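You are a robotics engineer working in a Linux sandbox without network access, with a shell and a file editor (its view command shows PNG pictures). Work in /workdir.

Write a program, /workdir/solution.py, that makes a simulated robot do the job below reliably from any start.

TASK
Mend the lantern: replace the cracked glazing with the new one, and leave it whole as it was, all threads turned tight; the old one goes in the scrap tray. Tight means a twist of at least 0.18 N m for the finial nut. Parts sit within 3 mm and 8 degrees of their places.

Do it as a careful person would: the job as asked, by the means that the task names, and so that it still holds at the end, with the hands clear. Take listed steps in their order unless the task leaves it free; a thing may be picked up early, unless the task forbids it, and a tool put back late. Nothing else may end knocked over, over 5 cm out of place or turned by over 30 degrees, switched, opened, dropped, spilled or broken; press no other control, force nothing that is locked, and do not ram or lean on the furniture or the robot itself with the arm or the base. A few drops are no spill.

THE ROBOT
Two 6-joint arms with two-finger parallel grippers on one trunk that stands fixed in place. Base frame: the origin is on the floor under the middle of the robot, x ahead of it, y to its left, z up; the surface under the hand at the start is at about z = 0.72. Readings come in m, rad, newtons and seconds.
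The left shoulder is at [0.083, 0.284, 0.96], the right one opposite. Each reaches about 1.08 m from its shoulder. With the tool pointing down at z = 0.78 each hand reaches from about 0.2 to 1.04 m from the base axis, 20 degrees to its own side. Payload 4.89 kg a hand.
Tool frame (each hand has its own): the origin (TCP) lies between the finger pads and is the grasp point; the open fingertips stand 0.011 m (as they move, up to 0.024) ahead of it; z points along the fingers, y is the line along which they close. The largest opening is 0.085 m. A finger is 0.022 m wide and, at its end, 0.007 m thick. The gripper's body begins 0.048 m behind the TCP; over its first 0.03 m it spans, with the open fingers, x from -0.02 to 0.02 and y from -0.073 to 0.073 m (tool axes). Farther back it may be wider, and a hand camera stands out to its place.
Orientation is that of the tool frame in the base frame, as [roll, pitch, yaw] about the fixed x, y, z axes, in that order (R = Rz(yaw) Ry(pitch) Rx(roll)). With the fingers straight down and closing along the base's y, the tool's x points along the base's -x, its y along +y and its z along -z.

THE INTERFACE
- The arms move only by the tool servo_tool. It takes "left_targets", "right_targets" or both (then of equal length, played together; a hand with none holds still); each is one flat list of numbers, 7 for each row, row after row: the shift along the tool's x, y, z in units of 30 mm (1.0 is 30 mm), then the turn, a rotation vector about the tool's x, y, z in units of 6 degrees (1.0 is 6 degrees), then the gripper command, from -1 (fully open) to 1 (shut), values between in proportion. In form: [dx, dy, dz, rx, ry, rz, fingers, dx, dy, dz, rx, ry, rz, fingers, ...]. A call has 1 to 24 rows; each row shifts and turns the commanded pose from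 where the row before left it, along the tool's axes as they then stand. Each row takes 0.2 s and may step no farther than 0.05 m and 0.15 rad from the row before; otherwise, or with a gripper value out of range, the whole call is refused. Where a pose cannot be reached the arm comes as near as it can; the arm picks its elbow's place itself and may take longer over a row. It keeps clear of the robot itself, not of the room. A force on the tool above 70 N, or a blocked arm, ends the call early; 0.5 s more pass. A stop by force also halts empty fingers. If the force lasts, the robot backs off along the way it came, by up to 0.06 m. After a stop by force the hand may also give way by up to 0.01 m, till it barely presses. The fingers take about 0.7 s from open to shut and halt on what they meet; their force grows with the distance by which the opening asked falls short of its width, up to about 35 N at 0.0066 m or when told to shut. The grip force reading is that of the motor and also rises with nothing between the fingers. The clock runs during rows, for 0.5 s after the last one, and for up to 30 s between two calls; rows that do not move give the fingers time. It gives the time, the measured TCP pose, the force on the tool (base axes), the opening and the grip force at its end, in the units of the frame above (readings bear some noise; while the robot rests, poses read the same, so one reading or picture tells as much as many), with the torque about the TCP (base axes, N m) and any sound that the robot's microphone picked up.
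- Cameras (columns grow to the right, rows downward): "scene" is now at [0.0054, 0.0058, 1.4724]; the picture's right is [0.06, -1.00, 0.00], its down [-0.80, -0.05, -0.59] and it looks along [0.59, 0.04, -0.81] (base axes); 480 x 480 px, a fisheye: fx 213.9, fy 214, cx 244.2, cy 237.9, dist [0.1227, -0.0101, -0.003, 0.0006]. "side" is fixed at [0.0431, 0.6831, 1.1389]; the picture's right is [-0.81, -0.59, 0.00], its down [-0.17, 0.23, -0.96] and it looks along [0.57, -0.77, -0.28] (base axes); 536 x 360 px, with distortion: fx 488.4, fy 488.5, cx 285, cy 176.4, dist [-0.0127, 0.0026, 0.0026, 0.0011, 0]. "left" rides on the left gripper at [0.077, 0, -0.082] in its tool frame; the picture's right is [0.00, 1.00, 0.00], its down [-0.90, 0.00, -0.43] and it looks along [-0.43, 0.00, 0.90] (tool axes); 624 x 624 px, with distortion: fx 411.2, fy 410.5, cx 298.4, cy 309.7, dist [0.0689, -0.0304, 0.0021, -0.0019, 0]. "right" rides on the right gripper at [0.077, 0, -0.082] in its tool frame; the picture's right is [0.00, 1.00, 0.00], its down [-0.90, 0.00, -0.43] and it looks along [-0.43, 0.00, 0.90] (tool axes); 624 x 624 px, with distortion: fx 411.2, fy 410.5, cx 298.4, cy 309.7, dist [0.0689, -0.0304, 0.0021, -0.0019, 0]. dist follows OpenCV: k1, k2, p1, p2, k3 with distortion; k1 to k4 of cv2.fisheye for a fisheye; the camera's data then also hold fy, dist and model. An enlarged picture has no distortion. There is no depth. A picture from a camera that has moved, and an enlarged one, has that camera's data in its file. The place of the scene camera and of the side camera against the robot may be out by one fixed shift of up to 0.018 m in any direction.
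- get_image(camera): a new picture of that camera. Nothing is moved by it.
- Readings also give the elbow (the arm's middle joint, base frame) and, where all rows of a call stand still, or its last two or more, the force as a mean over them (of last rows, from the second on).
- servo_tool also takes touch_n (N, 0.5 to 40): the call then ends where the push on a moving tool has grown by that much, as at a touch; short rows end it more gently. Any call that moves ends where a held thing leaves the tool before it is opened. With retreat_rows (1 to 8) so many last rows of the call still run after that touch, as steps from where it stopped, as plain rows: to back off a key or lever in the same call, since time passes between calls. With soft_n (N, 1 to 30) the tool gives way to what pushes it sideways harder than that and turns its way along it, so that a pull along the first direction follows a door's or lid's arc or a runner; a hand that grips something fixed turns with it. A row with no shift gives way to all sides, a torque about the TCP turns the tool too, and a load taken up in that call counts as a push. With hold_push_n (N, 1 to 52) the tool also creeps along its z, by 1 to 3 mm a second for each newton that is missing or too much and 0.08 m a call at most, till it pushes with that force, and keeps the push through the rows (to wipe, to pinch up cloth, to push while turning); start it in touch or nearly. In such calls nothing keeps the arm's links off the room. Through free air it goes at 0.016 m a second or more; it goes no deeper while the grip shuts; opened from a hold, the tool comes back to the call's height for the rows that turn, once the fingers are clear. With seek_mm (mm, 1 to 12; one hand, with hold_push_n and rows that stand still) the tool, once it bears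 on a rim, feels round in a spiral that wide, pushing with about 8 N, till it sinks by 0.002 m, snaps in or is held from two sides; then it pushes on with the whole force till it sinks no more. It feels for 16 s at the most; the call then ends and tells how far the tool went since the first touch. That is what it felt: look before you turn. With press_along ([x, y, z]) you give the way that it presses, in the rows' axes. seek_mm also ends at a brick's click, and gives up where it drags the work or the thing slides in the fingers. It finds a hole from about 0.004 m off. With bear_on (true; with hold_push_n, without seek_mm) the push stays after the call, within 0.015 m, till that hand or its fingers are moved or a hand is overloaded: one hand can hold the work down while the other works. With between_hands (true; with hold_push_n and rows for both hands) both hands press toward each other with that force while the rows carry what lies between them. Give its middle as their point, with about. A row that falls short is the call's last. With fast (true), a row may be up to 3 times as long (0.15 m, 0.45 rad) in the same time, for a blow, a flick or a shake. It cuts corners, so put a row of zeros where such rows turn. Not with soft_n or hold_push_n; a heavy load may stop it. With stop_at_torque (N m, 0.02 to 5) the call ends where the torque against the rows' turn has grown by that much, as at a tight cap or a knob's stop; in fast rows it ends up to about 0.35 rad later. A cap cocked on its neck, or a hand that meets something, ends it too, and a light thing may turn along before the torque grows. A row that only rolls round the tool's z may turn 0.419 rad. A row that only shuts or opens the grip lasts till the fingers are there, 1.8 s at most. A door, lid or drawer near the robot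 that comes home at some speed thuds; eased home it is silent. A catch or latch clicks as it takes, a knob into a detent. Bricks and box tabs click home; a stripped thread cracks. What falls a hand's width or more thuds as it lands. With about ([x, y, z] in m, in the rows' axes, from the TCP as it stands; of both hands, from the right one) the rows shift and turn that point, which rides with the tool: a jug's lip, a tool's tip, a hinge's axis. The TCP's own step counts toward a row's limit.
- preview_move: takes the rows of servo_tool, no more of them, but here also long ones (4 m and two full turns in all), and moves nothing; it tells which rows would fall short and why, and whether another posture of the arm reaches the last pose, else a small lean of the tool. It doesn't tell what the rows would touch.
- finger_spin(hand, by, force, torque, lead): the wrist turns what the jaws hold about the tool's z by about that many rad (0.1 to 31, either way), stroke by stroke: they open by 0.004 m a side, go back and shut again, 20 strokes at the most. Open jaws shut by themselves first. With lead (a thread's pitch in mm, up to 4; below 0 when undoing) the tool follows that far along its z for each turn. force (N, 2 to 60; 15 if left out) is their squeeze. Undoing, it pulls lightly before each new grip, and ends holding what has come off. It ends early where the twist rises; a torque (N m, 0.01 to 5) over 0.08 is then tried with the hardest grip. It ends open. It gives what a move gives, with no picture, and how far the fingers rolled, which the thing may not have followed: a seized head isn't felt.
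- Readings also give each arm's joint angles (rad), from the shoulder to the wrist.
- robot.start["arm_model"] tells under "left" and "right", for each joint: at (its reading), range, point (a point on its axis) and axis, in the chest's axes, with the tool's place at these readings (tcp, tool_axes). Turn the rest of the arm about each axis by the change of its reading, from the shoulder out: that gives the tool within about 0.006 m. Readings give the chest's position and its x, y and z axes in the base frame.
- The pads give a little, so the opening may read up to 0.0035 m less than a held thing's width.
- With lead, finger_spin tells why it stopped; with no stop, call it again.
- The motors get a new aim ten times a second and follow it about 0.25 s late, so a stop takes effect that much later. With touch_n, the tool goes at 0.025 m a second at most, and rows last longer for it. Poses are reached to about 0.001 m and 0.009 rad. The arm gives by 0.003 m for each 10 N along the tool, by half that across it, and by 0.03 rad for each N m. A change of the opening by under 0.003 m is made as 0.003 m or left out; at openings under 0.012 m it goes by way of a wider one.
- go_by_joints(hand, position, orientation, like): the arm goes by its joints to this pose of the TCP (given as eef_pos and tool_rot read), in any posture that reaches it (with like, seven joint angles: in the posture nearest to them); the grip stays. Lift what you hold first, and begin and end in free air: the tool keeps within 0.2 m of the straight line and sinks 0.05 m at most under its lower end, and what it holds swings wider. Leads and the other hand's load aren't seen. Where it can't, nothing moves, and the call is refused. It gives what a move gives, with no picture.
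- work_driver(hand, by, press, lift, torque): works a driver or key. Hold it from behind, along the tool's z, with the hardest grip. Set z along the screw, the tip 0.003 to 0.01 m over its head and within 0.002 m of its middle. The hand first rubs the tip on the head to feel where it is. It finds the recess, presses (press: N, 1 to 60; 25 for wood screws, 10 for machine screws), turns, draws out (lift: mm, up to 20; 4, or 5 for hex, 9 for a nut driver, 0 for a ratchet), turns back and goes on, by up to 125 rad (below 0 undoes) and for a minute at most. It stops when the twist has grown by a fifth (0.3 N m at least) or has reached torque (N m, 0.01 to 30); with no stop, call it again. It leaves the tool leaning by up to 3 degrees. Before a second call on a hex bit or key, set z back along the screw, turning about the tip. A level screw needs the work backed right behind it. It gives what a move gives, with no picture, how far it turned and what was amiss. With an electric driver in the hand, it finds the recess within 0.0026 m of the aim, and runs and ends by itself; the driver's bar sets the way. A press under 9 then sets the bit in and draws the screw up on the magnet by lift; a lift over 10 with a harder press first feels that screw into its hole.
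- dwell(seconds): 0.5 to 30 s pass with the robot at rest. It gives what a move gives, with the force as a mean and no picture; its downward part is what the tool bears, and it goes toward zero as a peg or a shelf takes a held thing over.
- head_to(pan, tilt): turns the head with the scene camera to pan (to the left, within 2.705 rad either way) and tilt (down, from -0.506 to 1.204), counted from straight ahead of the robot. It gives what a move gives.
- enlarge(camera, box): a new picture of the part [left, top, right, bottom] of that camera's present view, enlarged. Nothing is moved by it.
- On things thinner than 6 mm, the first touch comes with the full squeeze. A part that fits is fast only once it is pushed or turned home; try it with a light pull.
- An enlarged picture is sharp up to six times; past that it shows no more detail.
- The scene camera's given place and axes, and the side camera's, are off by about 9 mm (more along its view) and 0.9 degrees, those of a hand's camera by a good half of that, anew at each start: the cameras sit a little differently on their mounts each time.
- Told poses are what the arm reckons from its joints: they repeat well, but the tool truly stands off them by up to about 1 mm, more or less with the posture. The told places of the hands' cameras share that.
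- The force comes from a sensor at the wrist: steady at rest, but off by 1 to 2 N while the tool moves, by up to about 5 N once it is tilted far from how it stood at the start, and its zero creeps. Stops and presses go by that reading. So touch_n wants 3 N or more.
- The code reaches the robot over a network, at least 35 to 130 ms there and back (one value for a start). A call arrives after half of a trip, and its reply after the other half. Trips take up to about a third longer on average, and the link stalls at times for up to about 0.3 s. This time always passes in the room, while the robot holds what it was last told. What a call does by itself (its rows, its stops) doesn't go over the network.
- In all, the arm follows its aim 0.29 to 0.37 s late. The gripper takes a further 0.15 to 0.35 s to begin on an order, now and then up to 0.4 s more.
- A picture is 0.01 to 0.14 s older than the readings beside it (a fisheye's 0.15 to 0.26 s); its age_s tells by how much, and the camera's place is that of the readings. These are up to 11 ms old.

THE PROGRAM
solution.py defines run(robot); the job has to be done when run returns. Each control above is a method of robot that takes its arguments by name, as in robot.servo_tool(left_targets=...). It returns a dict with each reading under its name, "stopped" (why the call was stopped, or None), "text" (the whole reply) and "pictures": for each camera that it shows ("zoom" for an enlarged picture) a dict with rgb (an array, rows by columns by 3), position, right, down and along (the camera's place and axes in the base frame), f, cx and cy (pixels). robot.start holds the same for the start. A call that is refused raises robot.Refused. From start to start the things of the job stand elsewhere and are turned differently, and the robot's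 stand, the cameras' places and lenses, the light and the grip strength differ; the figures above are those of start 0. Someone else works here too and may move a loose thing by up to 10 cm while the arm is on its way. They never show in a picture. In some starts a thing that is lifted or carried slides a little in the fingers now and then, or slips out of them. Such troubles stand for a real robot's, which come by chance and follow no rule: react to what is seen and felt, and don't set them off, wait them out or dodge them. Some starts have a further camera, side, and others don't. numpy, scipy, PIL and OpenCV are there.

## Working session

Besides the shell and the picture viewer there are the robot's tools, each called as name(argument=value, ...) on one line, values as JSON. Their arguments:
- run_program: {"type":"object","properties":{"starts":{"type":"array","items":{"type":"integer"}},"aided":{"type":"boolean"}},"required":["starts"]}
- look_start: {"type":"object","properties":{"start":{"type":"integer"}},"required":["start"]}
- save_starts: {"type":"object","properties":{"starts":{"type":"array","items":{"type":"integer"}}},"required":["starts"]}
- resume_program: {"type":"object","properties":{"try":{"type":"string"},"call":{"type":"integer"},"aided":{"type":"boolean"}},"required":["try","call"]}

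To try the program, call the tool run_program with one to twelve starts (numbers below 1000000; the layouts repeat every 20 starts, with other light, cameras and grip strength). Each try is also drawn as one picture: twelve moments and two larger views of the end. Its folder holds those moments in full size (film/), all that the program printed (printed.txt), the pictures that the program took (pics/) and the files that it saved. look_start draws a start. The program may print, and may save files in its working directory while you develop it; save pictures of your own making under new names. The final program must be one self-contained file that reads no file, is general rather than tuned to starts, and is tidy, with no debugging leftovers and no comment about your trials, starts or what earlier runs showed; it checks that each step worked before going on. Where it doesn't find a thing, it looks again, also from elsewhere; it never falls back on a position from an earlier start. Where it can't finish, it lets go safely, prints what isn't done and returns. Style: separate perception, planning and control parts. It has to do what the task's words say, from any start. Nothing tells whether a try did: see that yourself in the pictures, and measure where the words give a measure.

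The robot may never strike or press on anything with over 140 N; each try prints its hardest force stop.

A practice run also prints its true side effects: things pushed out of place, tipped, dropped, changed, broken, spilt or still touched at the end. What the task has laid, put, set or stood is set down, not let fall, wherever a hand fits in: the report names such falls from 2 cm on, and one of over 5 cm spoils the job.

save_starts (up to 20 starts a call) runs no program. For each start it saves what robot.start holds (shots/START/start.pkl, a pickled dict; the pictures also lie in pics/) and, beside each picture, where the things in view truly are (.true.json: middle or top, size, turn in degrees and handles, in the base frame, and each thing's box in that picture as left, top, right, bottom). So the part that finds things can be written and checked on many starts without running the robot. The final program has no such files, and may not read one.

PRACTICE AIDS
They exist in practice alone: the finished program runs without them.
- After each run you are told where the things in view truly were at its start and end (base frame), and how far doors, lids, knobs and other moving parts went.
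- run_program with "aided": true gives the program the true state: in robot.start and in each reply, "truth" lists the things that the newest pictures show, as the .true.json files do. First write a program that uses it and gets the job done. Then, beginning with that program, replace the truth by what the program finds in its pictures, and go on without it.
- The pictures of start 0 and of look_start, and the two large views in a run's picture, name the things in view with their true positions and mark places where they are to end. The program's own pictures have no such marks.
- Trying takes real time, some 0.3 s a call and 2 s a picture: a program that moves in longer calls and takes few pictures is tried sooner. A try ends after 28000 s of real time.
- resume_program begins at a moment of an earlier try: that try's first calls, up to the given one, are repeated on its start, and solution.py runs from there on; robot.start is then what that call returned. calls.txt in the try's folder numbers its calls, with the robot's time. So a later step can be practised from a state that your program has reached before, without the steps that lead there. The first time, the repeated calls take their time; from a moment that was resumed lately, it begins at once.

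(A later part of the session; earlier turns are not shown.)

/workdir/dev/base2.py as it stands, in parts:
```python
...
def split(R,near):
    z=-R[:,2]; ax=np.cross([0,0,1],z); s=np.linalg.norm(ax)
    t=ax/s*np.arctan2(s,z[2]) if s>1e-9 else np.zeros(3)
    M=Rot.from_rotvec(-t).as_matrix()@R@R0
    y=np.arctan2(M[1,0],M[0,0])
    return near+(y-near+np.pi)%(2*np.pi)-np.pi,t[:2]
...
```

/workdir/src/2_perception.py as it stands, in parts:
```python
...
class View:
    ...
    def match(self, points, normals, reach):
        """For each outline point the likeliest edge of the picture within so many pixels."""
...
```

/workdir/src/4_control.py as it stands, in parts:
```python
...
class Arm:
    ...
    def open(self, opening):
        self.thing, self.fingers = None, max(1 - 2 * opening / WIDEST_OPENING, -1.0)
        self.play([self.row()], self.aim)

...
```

```bash
cd /workdir && cat dev/harness.py dev/drop.py dev/ed.py dev/show.py; cat dev/t10.py; cat dev/t7.py; cat dev/t1.py
```

```text
# ---- development harness ----
import pickle as _pickle, contextlib as _ctx, traceback as _tb, time as _time, sys as _sys
_LOG=[]; _S={}
np.set_printoptions(suppress=True,precision=1,linewidth=200)
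_NAMES={NUT:'finial nut',ROOF:'lantern roof',OLD_GLAZING:'cracked glazing',NEW_GLAZING:'new glazing',FOOT:'lantern foot',TRAY:'scrap tray'}
def _where(n=3):
    return '<'.join([f.name for f in _tb.extract_stack() if f.name[0] not in '_<' and f.name not in('call','look','play','run','attempt','wrapper')][::-1][:n])
class _Spy:
    def __init__(s,r): s._r=r; s.start=r.start; s.Refused=r.Refused; s.T={}
    def __getattr__(s,name):
        f=getattr(s._r,name)
        def call(**kw):
            try: r=f(**kw)
            except s.Refused as e: print('   REFUSED',name,_where(),e); raise
            T={x['name']:x for x in r.get('truth',[])}; s.T.update(T); _S['n']=_S.get('n',0)+1
            j=_S.get('job')
            if name=='enlarge':
                pic=dict(r['pictures']['zoom']); pic['rgb']=cv2.imencode('.png',pic['rgb'])[1]; me=j.camera.mount_error; a=j.arm
                _LOG.append(dict(tag=_where(2),side=kw['camera'],pos=a.tool.p,rot=a.tool.R,width=a.opening,pic=pic,truth=T,me=(me.p,me.R)))
            if name=='servo_tool':
                d='left' if 'left_targets' in kw else 'right'; opt={k:v for k,v in kw.items() if 'targets' not in k}
                heard=[x for x in r['text'].split('\n') if 'heard' in x]
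                if r['stopped'] and 'lower' not in _where() or heard or 'seek_mm' in opt or np.linalg.norm(r[d+'_wrist_force'])>5 :
                    print(f"   c{_S['n']} t{r['t']} {_where()} {r[d+'_eef_pos']} F{r[d+'_wrist_force']} T{r[d+'_torque'][2]} w{r[d+'_width']}",(r['stopped'] or '')[:90],heard or '')
            if name=='preview_move' and 'every' not in r['text']: print('   preview',_where(),r['text'][:120])
            return r
        return call
def _err(thing,pose):
    t=_S['spy'].T.get(_NAMES[thing])
    return '' if not t or pose is None else f"err {(pose.p-t['centre'])*1000} tilt {t['tilt']}"
def _fmt(p): return 'None' if p is None else f"{p.p*1000} lean {np.degrees(p.lean):.1f} yaw {np.degrees(p.yaw):.1f}"
def _wrap(o,name,after):
    f=getattr(o,name) if not isinstance(o,dict) else o[name]
    def wrapper(*a,**k):
        t=_time.process_time(); r=f(*a,**k); after(a,r,_time.process_time()-t); return r
    o.__setitem__(name,wrapper) if isinstance(o,dict) else setattr(o,name,wrapper)
_wrap(globals(),'fit_shape',lambda a,r,t:_S.__setitem__('q',r.quality))
_wrap(Job,'see',lambda a,r,t:print(f"p{len(_LOG)-1} c{_S['n']} see {a[1].name} [{_where(2)}] q{_S['q']:.2f} {_fmt(r)} {_err(a[1],r)}"))
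_wrap(Job,'scan',lambda a,r,t:print(f"p{len(_LOG)-1} c{_S['n']} scan {a[1].name} q{_S.get('bq',0):.2f} {_fmt(r)} {_err(a[1],r)} cpu {t:.1f}"))
_wrap(globals(),'best_fit',lambda a,r,t:_S.__setitem__('bq',r.quality))
def _lag(a,r,t):
    w=_where(2)
    if 0: print('   lag',w,(a[0].aim.p-a[0].tool.p)*1000,turn_vector(a[0].aim.R@a[0].tool.R.T)*1000)
_wrap(Arm,'move',_lag)
_wrap(HandCamera,'measure_hold',lambda a,r,t:print(f"p{len(_LOG)-1} c{_S['n']} hold {a[1].name} [{_where(3)[11:]}] q{_S['q']:.2f}",None if r is None else f"{r.p*1000} lean {180-np.degrees(r.lean):.1f} at {(a[0].arm.tool@r).p*1000} {_err(a[1],a[0].arm.tool@r)}"))
_wrap(Job,'lower',lambda a,r,t:print(f"lower {a[0].arm.thing.name} [{_where(1)}] off {(a[0].arm.held_pose.p-a[1].p)*1000}"))
_wrap(Job,'calibrate',lambda a,r,t:print('calibrated',a[0].arm.side,a[0].camera.mount_error.p*1000,_fmt(a[0].bench.poses[FOOT]),_err(FOOT,a[0].bench.poses[FOOT])))
def _app(f):
    def wrapper(j,th,pose,g):
        tool=pose@g.hold.inverse(); w=g.hold(th.waist*Z); r=best_rest(th,g)
        print(f"grip {th.name} {j.arm.side} usual {g.usual} play {g.play*1000:.0f} slant {np.degrees(slant(tool)):.0f} head {np.degrees(heading(tool)):.0f} w {g.width*1000:.0f} across {w[0]*1000:.0f} depth {(finger_tip(g.width)-w[2])*1000:.0f} rest {r and round(np.degrees(r[1].lean))} room {j.planner(th).room(tool,np.concatenate([hand_boxes(g.width+g.play),gripper_boxes(g.width)]))*1000:.1f}")
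        return f(j,th,pose,g)
    return wrapper
Job.approach=_app(Job.approach)
_wrap(Job,'plan_carry',lambda a,r,t:print(f"carry {a[0].arm.thing.name} to {_fmt(r[0])} slant {np.degrees(slant(r[1])):.0f} axis {r[1].axis} of {len(a[1])}"))
_wrap(globals(),'recognise_tipped',lambda a,r,t:print(f"p{len(_LOG)-1} tipped {a[1].name} views {len(a[0])} q{r.quality:.2f} {_fmt(r.pose)} {_err(a[1],r.pose)} cpu {t:.0f}"))
_wrap(Job,'__init__',lambda a,r,t:_S.__setitem__('job',a[0]))
_run=run
def run(robot):
    _S['spy']=_Spy(robot)
    try:
        with open('out.txt','w') as f, _ctx.redirect_stdout(f):
            try: globals().get('_experiment',_run)(_S['spy'])
            except Exception: _tb.print_exc(file=f)
    finally: _pickle.dump(_LOG,open('log.pkl','wb'))
    lines=open('out.txt').read().split('\n')
    print('\n'.join(l[:130] for l in lines if l.startswith(('Trouble','Giving','Trace','EXP  ','The lantern','Not done')))[-1500:])
def _drag(f):
    def wrapper(j,th,pose):
        print(f"EXP  push {th.name} {_fmt(pose)}"); return f(j,th,pose)
    return wrapper
Job.push_out=_drag(Job.push_out)
_wrap(Planner,'pushes',lambda a,r,t:print('pushes',len(r),r and (r[0][0].p*1000,r[0][1]*1000,np.degrees([slant(r[0][0]),heading(r[0][0])])),f'cpu {t:.0f}'))
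_wrap(Job,'measure_bench',lambda a,r,t:print(f"leaflet q{_S['q']:.2f}",_fmt(a[0].bench.leaflet),'mat',_fmt(a[0].bench.mat)))


# ---- drop experiment: one part is let fall several times to practise the recovery ----
PARTS=(NUT,NUT,ROOF,OLD_GLAZING); ROUNDS=4; TILT=(0.2,0.9); BUDGET=700
class _Over(BaseException): pass
def _budget(a,r,t):
    if a[0].reply['t']>_S.get('until',1e9): raise _Over
_wrap(Arm,'travel',_budget)
def _experiment(robot):
    j=Job(robot); rng=np.random.default_rng(int(robot.start['pictures']['scene']['rgb'].sum())%100000)
    th=PARTS[rng.integers(len(PARTS))]
    for _,step in j.steps()[:{NUT:1,ROOF:2,OLD_GLAZING:3}[th]]: j.attempt(step)
    j.attempt(lambda: j.take(th))
    for k in range(ROUNDS):
        a=j.arm; L=j.bench.poses[FOOT].p
        goal={NUT:(.115,-.2),ROOF:(.115,-.12),OLD_GLAZING:((0,-.165),(0,.17))[k%2]}[th]
        p=L+np.r_[goal,0]*rng.uniform(0,1); p[2]=a.aim.p[2]
        ang=rng.uniform(*TILT)
        j.travel(hand_pose(p,rng.uniform(-1,1),rng.choice([-1,1])*ang*X))
        a.fingers=-1.0; a.reply=j.robot.servo_tool(**a.targets([a.row()]*5)); a.thing=None; a.aim=a.tool
        print(f"EXP drop {th.name} at {(p-L)*1000} tilt {np.degrees(ang):.0f}")
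        j.bench.last_seen[th]=a.tool; t0=a.reply['t']; _S['until']=t0+BUDGET; _S['first']=th
        try:
            j.attempt(lambda: (j.take_stock(), j.take(th)))
        except (Trouble,_Over) as e:
            print("EXP  FAILED",repr(e)); return
        print(f"EXP  recovered in {j.arm.reply['t']-t0:.0f} s"); _S['until']=1e9
    j.attempt(j.park)
def _rep(a,r,t):
    th=a[1]
    if _S.get('first') is th:
        _S['first']=None; p=a[0].bench.poses[th]; print(f"EXP  {th.name} at {(p.p-a[0].bench.poses[FOOT].at_height(.729).p)*1000} lean {np.degrees(p.lean):.0f} {_err(th,p)}")
_wrap(Job,'find',_rep)
import glob
def _find(a):
    hits=[f for f in sorted(glob.glob('/workdir/src/[1-5]_*.py')) if a in open(f).read()]
    assert len(hits)==1 and open(hits[0]).read().count(a)==1,(a,hits)
    return hits[0]
def sub(a,b):
    f=_find(a); s=open(f).read(); open(f,'w').write(s.replace(a,b))
def between(a,z,b):
    f=_find(a); s=open(f).read(); i=s.index(a); j=s.index(z,i+len(a)) if z else len(s); open(f,'w').write(s[:i]+b+s[j:])
import pickle,sys,numpy as np,cv2
def load(d):
    L=pickle.load(open(d+'/log.pkl','rb'))
    for e in L:
        e['pic']['rgb']=cv2.imdecode(e['pic']['rgb'],1)
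    return L
def grid(ims,cols,size,out='/workdir/v/m.png'):
    o=[]
    for tag,im in ims:
        s=size/max(im.shape[:2]); im=cv2.resize(im,None,fx=s,fy=s,interpolation=cv2.INTER_AREA if s<1 else cv2.INTER_CUBIC)
        c=np.zeros((size,size,3),np.uint8); im=im[:size,:size]; c[:im.shape[0],:im.shape[1]]=im
        cv2.putText(c,tag,(3,13),0,0.45,(0,255,255),1); o.append(c)
    while len(o)%cols: o.append(np.zeros_like(o[0]))
    cv2.imwrite(out,np.vstack([np.hstack(o[i:i+cols]) for i in range(0,len(o),cols)])[...,::-1])
if __name__=='__main__':
    L=load(sys.argv[1])
    if len(sys.argv)==2: print(' | '.join(f"{i} {e['tag']}" for i,e in enumerate(L)))
    else: grid([(f"{i} {L[int(i)]['tag']}",L[int(i)]['pic']['rgb']) for i in sys.argv[4:]],int(sys.argv[2]),int(sys.argv[3]))
exec(open('dev/t7.py').read().split("if __name__")[0])
rng=np.random.default_rng(0)
# parts resting against something
for th,lean,stack in ((NUT,0,2),(NUT,122,2),(NUT,90,2),(ROOF,0,1),(ROOF,180,1),(OLD_GLAZING,90,0)):
  for where in ('tray','plate','gap','matedge','leaflet','intray'):
    res=[]
    for k in range(3):
        L=[rng.uniform(.49,.69),rng.uniform(-.1,.05)]; gut=rng.uniform(.03,.07); b=mk(L,gut); b.stack=b.stack[:stack]
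        R=turn(rng.uniform(0,6.3)*Z)@turn(np.radians(lean)*X); v=th.shape.vertices@R.T; lo,hi=v.min(0),v.max(0); j=rng.uniform(-.03,.03)
        p={'tray':[.055-lo[0],-.165+j,.729],'plate':[.058-lo[0],j,.729],'gap':[j,-.058-hi[1],.729],'matedge':[.05+j,-.26-hi[1],.72],'leaflet':[.175+gut-hi[0]+.004,-.1+j,.72],'intray':[.0515-hi[0],-.165+j/2,.733]}[where]
        if where=='leaflet' and gut<hi[0]-lo[0]-.004 or where=='gap' and hi[1]-lo[1]>.052: continue
        pose=Pose(np.array(p)+[*L,-lo[2]],R); P=Planner(b,th,base)
        if P.plain_grips(pose,NARROW_PLAY): res.append('plain')
        elif P.righting_grips(pose,NARROW_PLAY): res.append('odd')
        else:
            t=time.time(); ps=P.pushes(pose); res.append(f"push{ps[0][1][:2]*1000}s{np.degrees(slant(ps[0][0])):.0f}({time.time()-t:.0f}s)" if ps else 'NONE')
    print(th.name,lean,where,*res)
import time,pickle,sys
exec(''.join(open(f'src/{n}.py').read() for n in ('1_geometry','2_perception','3_planning')))
np.set_printoptions(suppress=True,precision=1,linewidth=200)
def mk(L,gut=0.05):
    b=Bench(Pose([L[0]+.05,L[1],.729]),np.array([.125,.26])); b.leaflet=Pose([L[0]+.175+gut,L[1]-.04,.72])
    b.poses={FOOT:Pose([*L,.799]),TRAY:Pose([L[0],L[1]-.165,.74]),NEW_GLAZING:Pose([L[0]+.02,L[1]+.15,.757])}
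    return b
s=pickle.load(open('shots/0/start.pkl','rb')); base=np.add(s["chest position"],s["arm_model"]['right']["point"][0])
def desc(th,pose,g):
    tool=pose@g.hold.inverse(); w=g.hold(th.waist*Z); r=best_rest(th,g)[1]
    return f"slant {np.degrees(slant(tool)):.0f} head {np.degrees(heading(tool)):.0f} w {g.width*1000:.0f} across {w[0]*1000:.0f} depth {(finger_tip(g.width)-w[2])*1000:.1f} rest {np.degrees(r.lean):.0f} fall {(r.p[2]-th.shape.depth(r.R))*1000:.1f}"
if __name__=='__main__':
  t=Pose([0.3746,-0.2565,0.768],Rotation.from_euler('xyz',[-3.115,0.396,-3.127]).as_matrix()); print('stuck span',(wrist_points(t,base)[2]-base)*1000, base*1000)
  lp=mk([.5,0]).leaflet_points(); print(lp.min(0)*1000,lp.max(0)*1000)
  for L in ([.49,-.1],):
    for th,lean,stack in ((NUT,0,2),(NUT,122,2),(NUT,90,2),(ROOF,0,1),(ROOF,180,1),(OLD_GLAZING,90,0)):
        b=mk(L); b.stack=b.stack[:stack]
        R=turn(.4*Z)@turn(np.radians(lean)*X); pose=Pose([L[0]+.12,L[1]-.12,.729+th.shape.depth(R)],R)
        for it in range(4):
            P=Planner(b,th,base); t=time.time(); gs=P.plain_grips(pose,NARROW_PLAY); plain=bool(gs); gs=gs or P.righting_grips(pose,NARROW_PLAY); t1=time.time()-t
            if not gs: print('none');break
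            g=gs[0]; t=time.time(); pl=P.places(g); t2=time.time()-t; tool=pl[0]@g.hold.inverse()
            print(th.name,f"lean {np.degrees(pose.lean):.0f}",len(gs),desc(th,pose,g),'->',len(pl),(pl[0].p-[*L,.729])*1000,f"slant {np.degrees(slant(tool)):.0f}",f"{t1:.1f} {t2:.1f}")
            pose=pl[0]; pose=pose.at_height(b.floor_at(pose.p)+th.shape.depth(pose.R))
            if np.sin(pose.lean)<0.8 and (pose.lean<1 or th.reversible): break
import sys,glob,time; sys.path.insert(0,'dev')
from show import load,grid
exec(open('src/1_geometry.py').read()+open('src/2_perception.py').read())
NAMES={'finial nut':NUT,'lantern roof':ROOF,'cracked glazing':OLD_GLAZING,'new glazing':NEW_GLAZING,'lantern foot':FOOT,'scrap tray':TRAY}
def tp(t): return Pose(t['centre'],turn(np.radians(t['yaw']+90)*Z))
def V(e,m=Pose()): return View(e['pic'],m,Pose(e['pos'],e['rot']),e['width']) if e['side']!='scene' else View(e['pic'])
def draw(v,items):
    im=v.rgb.copy()
    for sh,po in items:
        P,n=v.outline(sh,po,[x for x in items if x[1] is not po],5)
        for u in v.project(P): cv2.circle(im,(int(round(u[0]*8)),int(round(u[1]*8))),8,(0,255,0),-1,cv2.LINE_AA,3)
    return im
np.set_printoptions(suppress=True,precision=1,linewidth=200)
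RUNS=sorted(glob.glob('runs/009*')+glob.glob('runs/011*'))
if __name__=='__main__':
  import pickle; M={}
  for d in RUNS:
    L=load(d); T=L[1]['truth']; F=tp(T['lantern foot'])
    m=find_mat(V(L[0]),0.729); print(d[5:],'mat',(m[0].p-F.p)[:2]*1000,m[1]*1000,end=' ')
    for side,parts in (('right',(OLD_GLAZING,ROOF,NUT)),('left',())):
        vs=[V(e) for e in L if e['tag']=='cal' and e['side']==side]
        if not vs: continue
        t=time.time(); me,p=calibrate(vs,lantern_shape(parts),F.shifted([.003,-.004,.002])); M[d,side]=(me.p,me.R,p.p,p.R)
        print('|',me.p*1000,turn_vector(me.R)*1000,(p.p-F.p)*1000,round(np.degrees(p.yaw),1),end=' ')
    print(round(time.time()-t,1))
  pickle.dump(M,open('/tmp/M.pkl','wb'))
```

```bash
cd /workdir && grep -n -E "^(EXP|Trouble|grip|carry|push)|tipped|scan" runs/021_start205/out.txt | cut -c1-190 | head -120
```

```text
2:p4 c20 scan lantern q0.71 [689.6  51.  801.2] lean 0.1 yaw 0.0 err [-0.4  1.   2.2] tilt 0 cpu 5.8
5:p12 c45 scan scrap tray q0.93 [ 691.3 -117.7  740. ] lean 0.0 yaw 0.0 err [ 1.3 -2.7 -0. ] tilt 0 cpu 0.1
6:p14 c50 scan new glazing q0.98 [689.2 259.  756.7] lean 0.1 yaw 41.0 err [ 0.2 -0.  -0.3] tilt 0 cpu 0.6
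8:grip finial nut right usual True play 16 slant 0 head 0 w 25 across 0 depth 5 rest 0 room 2.4
13:carry finial nut to [ 541.8 -208.8  735. ] lean 0.0 yaw 0.1 slant 0 axis [-0. -0. -1.] of 898
15:Trouble: the finial nut slipped out of the fingers.
19:p24 tipped finial nut views 3 q0.88 [691.   47.6 882.7] lean 0.5 yaw 12.0 err [ 1.  -2.4  2.7] tilt 0 cpu 11
20:p24 c153 scan finial nut q0.88 [691.   47.6 882.7] lean 0.5 yaw 12.0 err [ 1.  -2.4  2.7] tilt 0 cpu 11.2
22:grip finial nut right usual True play 16 slant 0 head 12 w 25 across 0 depth 5 rest 0 room 8.6
26:carry finial nut to [ 541.8 -208.8  735. ] lean 0.0 yaw 0.1 slant 0 axis [ 0. -0. -1.] of 873
32:grip roof right usual True play 16 slant 0 head 0 w 56 across 0 depth 7 rest 0 room 2.0
37:EXP drop roof at [ 113.  -117.9  130.2] tilt 34
42:p43 tipped roof views 3 q0.69 [756.7 -78.  744.2] lean 161.4 yaw -143.0 err [ 0.7 -0.  -0.8] tilt 161 cpu 41
43:p43 c244 scan roof q0.69 [756.7 -78.  744.2] lean 161.4 yaw -143.0 err [ 0.7 -0.  -0.8] tilt 161 cpu 41.6
44:EXP  roof at [  66.  -127.7   15.2] lean 161 err [ 0.7 -0.  -0.8] tilt 161
46:grip roof right usual False play 16 slant 4 head 7 w 65 across 0 depth 12 rest 90 room 11.9
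50:carry roof to [ 541.7 -108.8  748. ] lean 90.0 yaw 90.1 slant 67 axis [ 0.5 -0.8 -0.4] of 110
57:grip roof right usual False play 16 slant 15 head -60 w 65 across 0 depth 12 rest 30 room 9.4
61:carry roof to [ 801.7 -128.4  750.7] lean 30.0 yaw 150.1 slant 45 axis [ 0.7 -0.  -0.7] of 329
66:p62 tipped roof views 3 q0.75 [ 793.9 -131.3  742.3] lean 0.0 yaw 32.6 err [-0.1 -0.3  0.3] tilt 0 cpu 47
67:p62 c329 scan roof q0.75 [ 793.9 -131.3  742.3] lean 0.0 yaw 32.6 err [-0.1 -0.3  0.3] tilt 0 cpu 47.6
69:grip roof right usual True play 16 slant 0 head -27 w 56 across 0 depth 7 rest 0 room 13.5
73:EXP  recovered in 228 s
75:EXP drop roof at [ 27.2 -28.4 129.8] tilt 44
83:p71 tipped roof views 0 q0.00 None  cpu 0
84:p74 tipped roof views 3 q0.31 [690.5  48.7 830.8] lean 5.2 yaw 3.6 err [-141.5  -74.3   88.8] tilt 180 cpu 24
85:p74 c386 scan roof q0.31 None  cpu 25.5
86:p76 c391 scan roof q0.50 None  cpu 0.7
87:p78 c396 scan roof q0.31 None  cpu 0.8
89:p80 c402 scan roof q0.49 None  cpu 0.8
91:p82 c408 scan roof q0.42 None  cpu 0.8
92:Trouble: the roof is not to be found.
104:p90 tipped roof views 0 q0.00 None  cpu 0
105:p93 tipped roof views 3 q0.34 [690.6  51.9 829.5] lean 6.0 yaw 0.7 err [-141.4  -71.1   87.5] tilt 180 cpu 25
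106:p93 c454 scan roof q0.34 None  cpu 26.3
107:p95 c459 scan roof q0.50 None  cpu 0.8
108:p97 c464 scan roof q0.34 None  cpu 0.8
110:p100 c471 scan roof q0.89 [709.7  49.7 747.1] lean 1.1 yaw 59.7 err [-122.3  -73.3    5.1] tilt 180 cpu 1.4
111:EXP  roof at [19.1  0.1 18.1] lean 1 err [-122.3  -73.3    5.1] tilt 180
116:p103 tipped roof views 0 q0.00 None  cpu 0
117:p106 tipped roof views 3 q0.32 [688.5  48.8 838.3] lean 1.0 yaw 0.0 err [-143.5  -74.2   96.3] tilt 180 cpu 23
118:p106 c495 scan roof q0.32 None  cpu 23.9
119:p108 c500 scan roof q0.50 None  cpu 0.7
120:p110 c505 scan roof q0.33 None  cpu 0.7
122:p112 c511 scan roof q0.49 None  cpu 0.8
124:p114 c517 scan roof q0.43 None  cpu 0.7
125:Trouble: the roof is not to be found.
137:p122 tipped roof views 0 q0.00 None  cpu 0
138:p125 tipped roof views 3 q0.33 [690.3  46.1 836.3] lean 4.6 yaw 2.0 err [-141.7  -76.9   94.3] tilt 180 cpu 22
139:p125 c563 scan roof q0.33 None  cpu 23.1
140:p127 c568 scan roof q0.50 None  cpu 0.8
141:p129 c574 scan roof q0.33 None  cpu 0.7
143:p131 c580 scan roof q0.49 None  cpu 0.7
145:p133 c586 scan roof q0.43 None  cpu 0.8
146:Trouble: the roof is not to be found.
158:p141 tipped roof views 0 q0.00 None  cpu 0
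159:p144 tipped roof views 3 q0.33 [691.8  47.4 835.2] lean 1.3 yaw 0.4 err [-140.2  -75.6   93.2] tilt 180 cpu 25
160:p144 c632 scan roof q0.33 None  cpu 25.8
161:p146 c637 scan roof q0.49 None  cpu 0.9
162:p148 c642 scan roof q0.39 None  cpu 0.8
164:p150 c648 scan roof q0.48 None  cpu 0.8
166:p152 c655 scan roof q0.43 None  cpu 0.9
167:Trouble: the roof is not to be found.
179:p160 tipped roof views 0 q0.00 None  cpu 0
180:p163 tipped roof views 3 q0.29 [687.   47.6 841.6] lean 2.8 yaw 0.6 err [-145.   -75.4   99.6] tilt 180 cpu 28
181:p163 c701 scan roof q0.29 None  cpu 28.7
182:p165 c706 scan roof q0.50 None  cpu 0.7
183:p167 c711 scan roof q0.32 None  cpu 0.7
185:p169 c717 scan roof q0.49 None  cpu 0.8
187:p171 c723 scan roof q0.43 None  cpu 0.7
188:Trouble: the roof is not to be found.
200:p179 tipped roof views 0 q0.00 None  cpu 0
201:p182 tipped roof views 3 q0.34 [690.7  46.7 833.9] lean 1.7 yaw 0.5 err [-141.3  -76.3   91.9] tilt 180 cpu 24
202:p182 c770 scan roof q0.34 None  cpu 24.6
203:p184 c775 scan roof q0.49 None  cpu 0.9
204:p186 c780 scan roof q0.34 None  cpu 0.8
206:p188 c786 scan roof q0.48 None  cpu 1.0
208:p190 c792 scan roof q0.42 None  cpu 0.9
209:Trouble: the roof is not to be found.
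210:EXP  FAILED Trouble(Trouble('the roof is not to be found'))
```

```bash
cd /workdir && for s in 200 203 206 207; do echo == $s; grep -E -B7 "^Trouble: the roof (slipped|sticks)" runs/021_start$s/out.txt | cut -c1-180 | head -48; done
```

```text
== 200
p101 c473 see roof [still_there<hover_over] q0.72 [ 273.1 -159.8  734. ] lean 0.0 yaw 2.2 err [0.1 0.2 1. ] tilt 0
grip roof right usual False play 16 slant 8 head 2 w 56 across 0 depth 8 rest 0 room 14.4
p102 c480 see roof [approach<close_in] q0.72 [ 273.4 -159.8  733.5] lean 0.1 yaw 2.2 err [0.4 0.2 0.5] tilt 0
p103 c482 see roof [approach<close_in] q0.76 [ 273.4 -159.9  733.3] lean 0.1 yaw 2.1 err [0.4 0.1 0.3] tilt 0
p104 c487 hold roof [pick<take] q0.71 [-0.1  0.2 10.6] lean 7.5 at [ 277.6 -159.8  918.9] err [-0.4  0.2  0.9] tilt 0
carry roof to [ 341.4 -207.5  733.7] lean 0.0 yaw 0.1 slant 7 axis [-0.1 -0.  -1. ] of 961
   c491 t662.9 move<travel<travel [0.3344, -0.2025, 0.9305] F[0.9, 0.4, 0.0] T0.01 w0.0072 stopped in row 4 (right hand): the held thing left the tool; the commanded pose is now th
Trouble: the roof slipped out of the fingers.
--
lower roof [set_down] off [-1.3 -0.3 -0.4]
p122 c562 see roof [still_there<let_go] q0.73 [ 340.2 -207.9  733.6] lean 0.1 yaw -0.2 err [0.2 0.1 0.6] tilt 0
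p123 c568 see roof [still_there<hover_over] q0.71 [ 340.2 -207.9  733.7] lean 0.0 yaw -0.2 err [0.2 0.1 0.7] tilt 0
grip roof right usual True play 16 slant 0 head -0 w 56 across 0 depth 7 rest 0 room 5.3
p124 c575 see roof [approach<close_in] q0.74 [ 340.4 -207.9  733.5] lean 0.1 yaw -0.2 err [0.4 0.1 0.5] tilt 0
p125 c577 see roof [approach<close_in] q0.71 [ 340.2 -207.9  733.2] lean 0.1 yaw -0.2 err [0.2 0.1 0.2] tilt 0
   c581 t752.7 move<rise<pick [0.3395, -0.2079, 0.9298] F[0.2, 0.5, -0.7] T0.01 w0.0451 stopped in row 9 (right hand): the held thing left the tool; the commanded pose is now the [
Trouble: the roof slipped out of the fingers.
== 203
lower roof [set_down] off [-0.3  0.8 -0.1]
p44 c231 see roof [still_there<let_go] q0.73 [ 390.9 -356.5  747.7] lean 89.5 yaw 150.0 err [-0.1  0.5 -0.3] tilt 90
p45 c237 see roof [still_there<hover_over] q0.69 [ 391.  -356.7  748.8] lean 90.0 yaw 150.0 err [-0.   0.3  0.8] tilt 90
grip roof right usual False play 16 slant 8 head -0 w 65 across -4 depth 12 rest 30 room 23.2
p46 c244 see roof [approach<close_in] q0.71 [ 391.1 -356.5  748.6] lean 90.1 yaw 29.8 err [0.1 0.5 0.6] tilt 90
p47 c246 see roof [approach<close_in] q0.72 [ 391.  -356.5  748.3] lean 90.1 yaw 30.0 err [0.  0.5 0.3] tilt 90
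   c248 t340.5 probe<pick<take [0.3961, -0.3559, 0.7923] F[-0.5, 1.4, 18.8] T0.0 w0.0377 stopped in row 9 (right hand): the held thing left the tool; the commanded pose is now the 
Trouble: the roof sticks.
   c251 t343.8 move<rise<free_hand [0.3943, -0.3561, 0.8343] F[-0.1, 0.6, 0.7] T0.02 w0.0 stopped in row 3 (right hand): the held thing left the tool; the commanded pose is now the
Trouble: the roof slipped out of the fingers.
--
p86 c414 scan roof q0.77 [760.5 -74.7 742. ] lean 33.9 yaw 25.1 err [0.5 0.3 1. ] tilt 34 cpu 49.9
EXP  roof at [220.7  24.6  13. ] lean 34 err [0.5 0.3 1. ] tilt 34
p87 c418 see roof [still_there<hover_over] q0.74 [760.  -74.4 742.1] lean 33.6 yaw 25.1 err [0.  0.6 1.1] tilt 34
grip roof right usual False play 16 slant 19 head -5 w 65 across -4 depth 12 rest 10 room 7.0
p88 c425 see roof [approach<close_in] q0.78 [759.9 -74.6 742. ] lean 33.7 yaw 25.1 err [-0.1  0.4  1. ] tilt 34
p89 c427 see roof [approach<close_in] q0.73 [760.  -74.2 741.7] lean 33.6 yaw 25.2 err [0.  0.8 0.7] tilt 34
   c429 t619.3 probe<pick<take [0.7478, -0.0733, 0.7732] F[-0.9, 2.7, 2.6] T-0.12 w0.0 stopped in row 8 (right hand): the held thing left the tool; the commanded pose is now the 
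Trouble: the roof slipped out of the fingers.
--
lower roof [set_down] off [0.1 0.3 0.2]
p109 c512 see roof [still_there<let_go] q0.75 [ 651.7 -177.2  742.4] lean 0.0 yaw 30.3 err [-0.3  0.8  0.4] tilt 0
p110 c518 see roof [still_there<hover_over] q0.67 [ 651.7 -177.3  742.7] lean 0.1 yaw 30.2 err [-0.3  0.7  0.7] tilt 0
grip roof right usual True play 16 slant 0 head 30 w 56 across 0 depth 7 rest 0 room 14.7
p111 c525 see roof [approach<close_in] q0.76 [ 651.8 -177.1  742.4] lean 0.1 yaw 30.2 err [-0.2  0.9  0.4] tilt 0
p112 c527 see roof [approach<close_in] q0.74 [ 651.6 -177.2  742.5] lean 0.2 yaw 30.2 err [-0.4  0.8  0.5] tilt 0
   c531 t749.4 move<rise<pick [0.6515, -0.1779, 0.9286] F[0.3, 1.5, 0.4] T0.0 w0.0215 stopped in row 8 (right hand): the held thing left the tool; the commanded pose is now the ['h
Trouble: the roof slipped out of the fingers.
--
p166 c765 see roof [approach<close_in] q0.86 [533.2 103.2 757.1] lean 90.0 yaw 89.8 err [0.2 0.2 0.1] tilt 90
p167 c767 see roof [approach<close_in] q0.67 [532.9 103.2 757.2] lean 89.8 yaw -30.1 err [-0.1  0.2  0.2] tilt 90
p168 c772 hold roof [pick<take] q0.69 [-2.  -0.1  6. ] lean 59.9 at [542.2  85.5 918.7] err [0.2 0.5 0.7] tilt 90
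carry roof to [ 651.5 -277.5  748.7] lean 20.0 yaw 30.0 slant 40 axis [ 0.6 -0.  -0.8] of 470
   c780 t1134.0 move<set_down<park [0.6459, -0.2776, 0.8122] F[-1.6, 3.9, -2.4] T-0.35 w0.0533 stopped in row 7 (right hand): the held thing left the tool; the commanded pose is no
Trouble: the right arm was stopped on its way.
   c782 t1136.1 move<rise<free_hand [0.6462, -0.2775, 0.9248] F[-2.2, 3.4, -3.4] T-0.34 w0.0  
Trouble: the roof slipped out of the fingers.
== 206
p64 c337 scan roof q0.69 [ 702.8 -179.5  746.6] lean 179.5 yaw -38.1 err [-0.2 -0.5  0.6] tilt 180 cpu 45.2
EXP  roof at [  13.4 -229.3   17.6] lean 179 err [-0.2 -0.5  0.6] tilt 180
p65 c341 see roof [still_there<hover_over] q0.78 [ 702.6 -178.9  746. ] lean 179.2 yaw -38.0 err [-0.4  0.1  0. ] tilt 180
grip roof right usual False play 16 slant 45 head -68 w 65 across 0 depth 9 rest 90 room -0.0
p66 c348 see roof [approach<close_in] q0.69 [ 702.8 -179.4  745.5] lean 179.5 yaw -38.0 err [-0.2 -0.4 -0.5] tilt 180
p67 c350 see roof [approach<close_in] q0.72 [ 702.9 -179.1  745.7] lean 179.7 yaw -38.3 err [-0.1 -0.1 -0.3] tilt 180
   c354 t486.8 move<rise<pick [0.6893, -0.1469, 0.869] F[0.7, -0.7, -0.4] T-0.08 w0.0185 stopped in row 5 (right hand): the held thing left the tool; the commanded pose is now the 
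Trouble: the roof slipped out of the fingers.
== 207
lower roof [set_down] off [ 0.8 -0.8 -4.9]
p49 c263 see roof [still_there<let_go] q0.73 [ 602.  -279.7  756.7] lean 89.8 yaw -120.0 err [ 0.   0.3 -0.3] tilt 90
p50 c269 see roof [still_there<hover_over] q0.77 [ 601.9 -279.4  756.8] lean 90.2 yaw 120.6 err [-0.1  0.6 -0.2] tilt 90
grip roof right usual False play 16 slant 23 head -89 w 65 across 0 depth 12 rest 20 room 12.4
p51 c276 see roof [approach<close_in] q0.79 [ 601.9 -279.4  757. ] lean 90.0 yaw -120.0 err [-0.1  0.6  0. ] tilt 90
p52 c278 see roof [approach<close_in] q0.75 [ 601.9 -279.5  756.7] lean 89.7 yaw -119.8 err [-0.1  0.5 -0.3] tilt 90
   c280 t385.1 probe<pick<take [0.6019, -0.2892, 0.7879] F[-0.6, 0.4, -0.9] T-0.05 w0.0347 stopped in row 8 (right hand): the held thing left the tool; the commanded pose is now th
Trouble: the roof slipped out of the fingers.
--
p74 c370 see roof [still_there<hover_over] q0.87 [ 481.8 -218.6  757.4] lean 89.9 yaw 178.8 err [-0.2  0.4  0.4] tilt 90
grip roof right usual False play 16 slant 15 head 89 w 65 across 0 depth 12 rest 30 room 12.5
p75 c377 see roof [approach<close_in] q0.75 [ 481.9 -218.4  756.8] lean 89.7 yaw 178.6 err [-0.1  0.6 -0.2] tilt 90
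p76 c379 see roof [approach<close_in] q0.73 [ 481.8 -218.7  757. ] lean 89.9 yaw 178.6 err [-0.2  0.3  0. ] tilt 90
p77 c384 hold roof [pick<take] q0.71 [-2.  -0.5  5.2] lean 74.7 at [ 481.4 -208.3  917.6] err [ 0.4  0.7 -0.4] tilt 90
carry roof to [ 581.4 -278.2  750.4] lean 30.0 yaw 119.9 slant 45 axis [ 0.6  0.3 -0.7] of 382
p78 c390 hold roof [set_down<park] q0.65 [-2.3  0.2  5.7] lean 74.8 at [ 582.  -277.3  809.9] err [ 0.   0.7 -0.1] tilt 30
Trouble: the roof slipped out of the fingers.
```

```bash
cd /workdir && cat > dev/slips.py <<'E'
import sys,glob,re,collections
tot=collections.Counter(); bad=collections.Counter()
for d in sorted(sum([glob.glob(p) for p in sys.argv[1:]],[])):
    try: L=open(d+'/out.txt').read().split('\n')
    except: continue
    seq=[]
    for l in L:
        m=re.match(r'grip (.*) (right|left) usual (\w+) .*w (\d+) across (\S+) depth (\d+)',l)
        if m: seq.append([m[1][-4:],m[3][0],m[4],m[5],m[6],''])
        if l.startswith('Trouble') and seq and ('slipped' in l or 'missed' in l): seq[-1][5]='!'+('m' if 'missed' in l else '')
    print(d[5:],' '.join((s[0][0]+('' if s[1]=='T' else f'({s[2]},{s[3]},{s[4]})')+s[5]) for s in seq))
    for s in seq: k=(s[0],s[1],s[2]); tot[k]+=1; bad[k]+=bool(s[5])
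for k in sorted(tot): print(k,bad[k],tot[k])
E
python3 dev/slips.py 'runs/018*' 'runs/019*' 'runs/02[01]*'; echo; grep -n -E "^(EXP|Trouble|grip|carry|push)|tipped|scan|preview" runs/021_start206/out.txt | cut -c1-200 | tail -32 | head -22; echo;  grep -n -E "^(EXP|Trouble|grip|carry|push)|tipped|scan|preview" runs/021_start209/out.txt | cut -c1-200 | tail -24
```

```text
018_start103   r
019_start200      (25,0,5)!    (25,-4,5)!  (25,-4,5)  (25,-4,5)    
019_start201   r z(58,0,9) z(58,0,12)
019_start202    (25,-4,5)  (25,0,5)    (25,4,9)  (25,-4,5)    (25,-4,5)  (25,-4,5)    (25,-4,5)  
019_start203    (25,4,9)
019_start204   r r(65,-4,9) r(65,0,12) r r(65,4,12) r(65,0,12) r r r(65,0,7) r(65,0,12) r
019_start205    (25,0,9)  (25,-4,5)  (25,0,5)    (25,-4,5)!  (25,-4,5)  (25,-4,9)  (25,-4,9)  (25,-4,5)      (25,0,9)  (25,-4,5)!m  (25,-4,5)!m  (25,-4,5)
021_start200   r r(65,0,12) r r r(65,-4,9) r(65,0,12) r r(56,0,8)! r(56,-4,8) r! r r(65,4,12) r(65,0,12) r
021_start203   r r(65,4,12) r(65,-4,12)! r(65,-4,12) r r(65,-4,12)! r(65,-4,9) r! r(65,0,9) r(65,0,12) r r(65,0,9) r(65,0,12)! r r(65,-4,12) r(65,0,12) r r
021_start205  !   r r(65,0,12) r(65,0,12) r
021_start206   r r(65,4,12) r(65,0,12) r r(65,0,9)! r(65,-4,12) r(65,4,12) r(65,4,12) r(65,4,12) r(65,4,12) r(65,4,12) r(65,-4,12) r(65,0,12) r
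021_start207   r r(65,-4,12) r(65,-4,12) r(65,0,12)! r(65,-4,12) r(65,0,12)! r r(65,4,12) r(65,0,12) r r r
021_start208   r z(58,0,12) z(58,0,12) z(58,0,12) z(58,4,12)
021_start209   r z(58,0,12)
021_start210   r! r(65,-4,12)! r(65,0,9) z(58,0,12) z(58,0,12) z(58,0,12)
(' nut', 'F', '25') 5 24
(' nut', 'T', '25') 1 27
('roof', 'F', '56') 1 2
('roof', 'F', '65') 7 44
('roof', 'T', '56') 3 34
('zing', 'F', '58') 0 10

181:   preview reaches<look_from<take_stock right hand would fall short: row 5 (row 5: joint 3 at its end (1 is at the shoulder); short by 0.039 m and 0.0 rad; no c
183:   preview reaches<look_from<examine right hand would fall short: row 2 (row 2: joint 3 at its end (1 is at the shoulder); short by 0.006 m and 0.0 rad; no c
184:   preview reaches<look_from<examine right hand would fall short: row 3, 4 (row 3: joint 3 at its end (1 is at the shoulder); short by 0.056 m and 0.367 rad;
185:   preview reaches<look_from<examine right hand would fall short: row 4 (row 4: joint 3 at its end (1 is at the shoulder); short by 0.047 m and 0.332 rad; no
186:p151 tipped roof views 0 q0.00 None  cpu 0
187:p154 tipped roof views 3 q0.31 [690.5  47.4 835. ] lean 4.2 yaw -0.9 err [-202.5    2.4  101. ] tilt 3 cpu 25
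188:p154 c760 scan roof q0.31 None  cpu 25.8
189:p156 c765 scan roof q0.76 [893.3  44.6 732.5] lean 3.3 yaw 0.7 err [ 0.3 -0.4 -1.5] tilt 3 cpu 0.7
190:EXP  roof at [203.7  -5.    3.5] lean 3 err [ 0.3 -0.4 -1.5] tilt 3
193:   preview reaches<travel<travel left hand would fall short: row 3 (row 3: joint 3 at its end (1 is at the shoulder); short by 0.018 m and 0.017 rad; no 
194:Trouble: a place is out of the left arm's reach.
199:   preview reaches<look_from<take_stock left hand would fall short: row 5 (row 5: joint 3 at its end (1 is at the shoulder); short by 0.043 m and 0.0 rad; no cl
204:   preview reaches<look_from<take_stock left hand would fall short: row 5 (row 5: joint 3 at its end (1 is at the shoulder); short by 0.041 m and 0.0 rad; no cl
205:   preview reaches<travel<travel left hand would fall short: row 5 (row 5: joint 3 at its end (1 is at the shoulder); short by 0.041 m and 0.0 rad; no cl
206:Trouble: a place is out of the left arm's reach.
211:   preview reaches<look_from<take_stock left hand would fall short: row 5 (row 5: joint 3 at its end (1 is at the shoulder); short by 0.043 m and 0.0 rad; no cl
216:   preview reaches<look_from<take_stock left hand would fall short: row 5 (row 5: joint 3 at its end (1 is at the shoulder); short by 0.043 m and 0.0 rad; no cl
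217:   preview reaches<travel<travel left hand would fall short: row 5 (row 5: joint 3 at its end (1 is at the shoulder); short by 0.043 m and 0.0 rad; no cl
218:Trouble: a place is out of the left arm's reach.
223:   preview reaches<look_from<take_stock left hand would fall short: row 5 (row 5: joint 3 at its end (1 is at the shoulder); short by 0.041 m and 0.0 rad; no cl
228:   preview reaches<look_from<take_stock left hand would fall short: row 5 (row 5: joint 3 at its end (1 is at the shoulder); short by 0.04 m and 0.0 rad; no cle
229:   preview reaches<travel<travel left hand would fall short: row 5 (row 5: joint 3 at its end (1 is at the shoulder); short by 0.04 m and 0.0 rad; no cle

90:p79 tipped cracked glazing views 3 q0.99 [697.8 -98.3 745.5] lean 90.1 yaw 4.3 err [ 1.8 -0.3  0.5] tilt 90 cpu 28
91:p79 c393 scan cracked glazing q0.99 [697.8 -98.3 745.5] lean 90.1 yaw 4.3 err [ 1.8 -0.3  0.5] tilt 90 cpu 29.0
92:EXP  cracked glazing at [ 204.  -147.8   16.5] lean 90 err [ 1.8 -0.3  0.5] tilt 90
94:EXP  push cracked glazing [698.1 -98.  744.8] lean 90.0 yaw 4.3
95:pushes 27 (array([ 704.9, -146.8,  756.1]), array([-6.5, 24.1,  0. ]), array([ 0., 15.])) cpu 1
103:EXP  push cracked glazing [694.8 -81.5 744.6] lean 90.0 yaw 6.3
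104:pushes 0 [] cpu 0
105:Trouble: the hand has no room at the cracked glazing.
119:EXP  push cracked glazing [694.7 -81.4 744.9] lean 90.1 yaw 6.3
120:pushes 0 [] cpu 0
121:Trouble: the hand has no room at the cracked glazing.
135:EXP  push cracked glazing [694.8 -81.4 744.7] lean 90.1 yaw 6.3
136:pushes 0 [] cpu 0
137:Trouble: the hand has no room at the cracked glazing.
151:EXP  push cracked glazing [694.8 -81.2 744.7] lean 90.1 yaw 6.3
152:pushes 0 [] cpu 0
153:Trouble: the hand has no room at the cracked glazing.
167:EXP  push cracked glazing [694.6 -81.3 744.8] lean 90.1 yaw 6.3
168:pushes 0 [] cpu 0
169:Trouble: the hand has no room at the cracked glazing.
183:EXP  push cracked glazing [694.7 -81.5 744.6] lean 90.0 yaw 6.3
184:pushes 0 [] cpu 0
185:Trouble: the hand has no room at the cracked glazing.
186:EXP  FAILED Trouble(Trouble('the hand has no room at the cracked glazing'))
```

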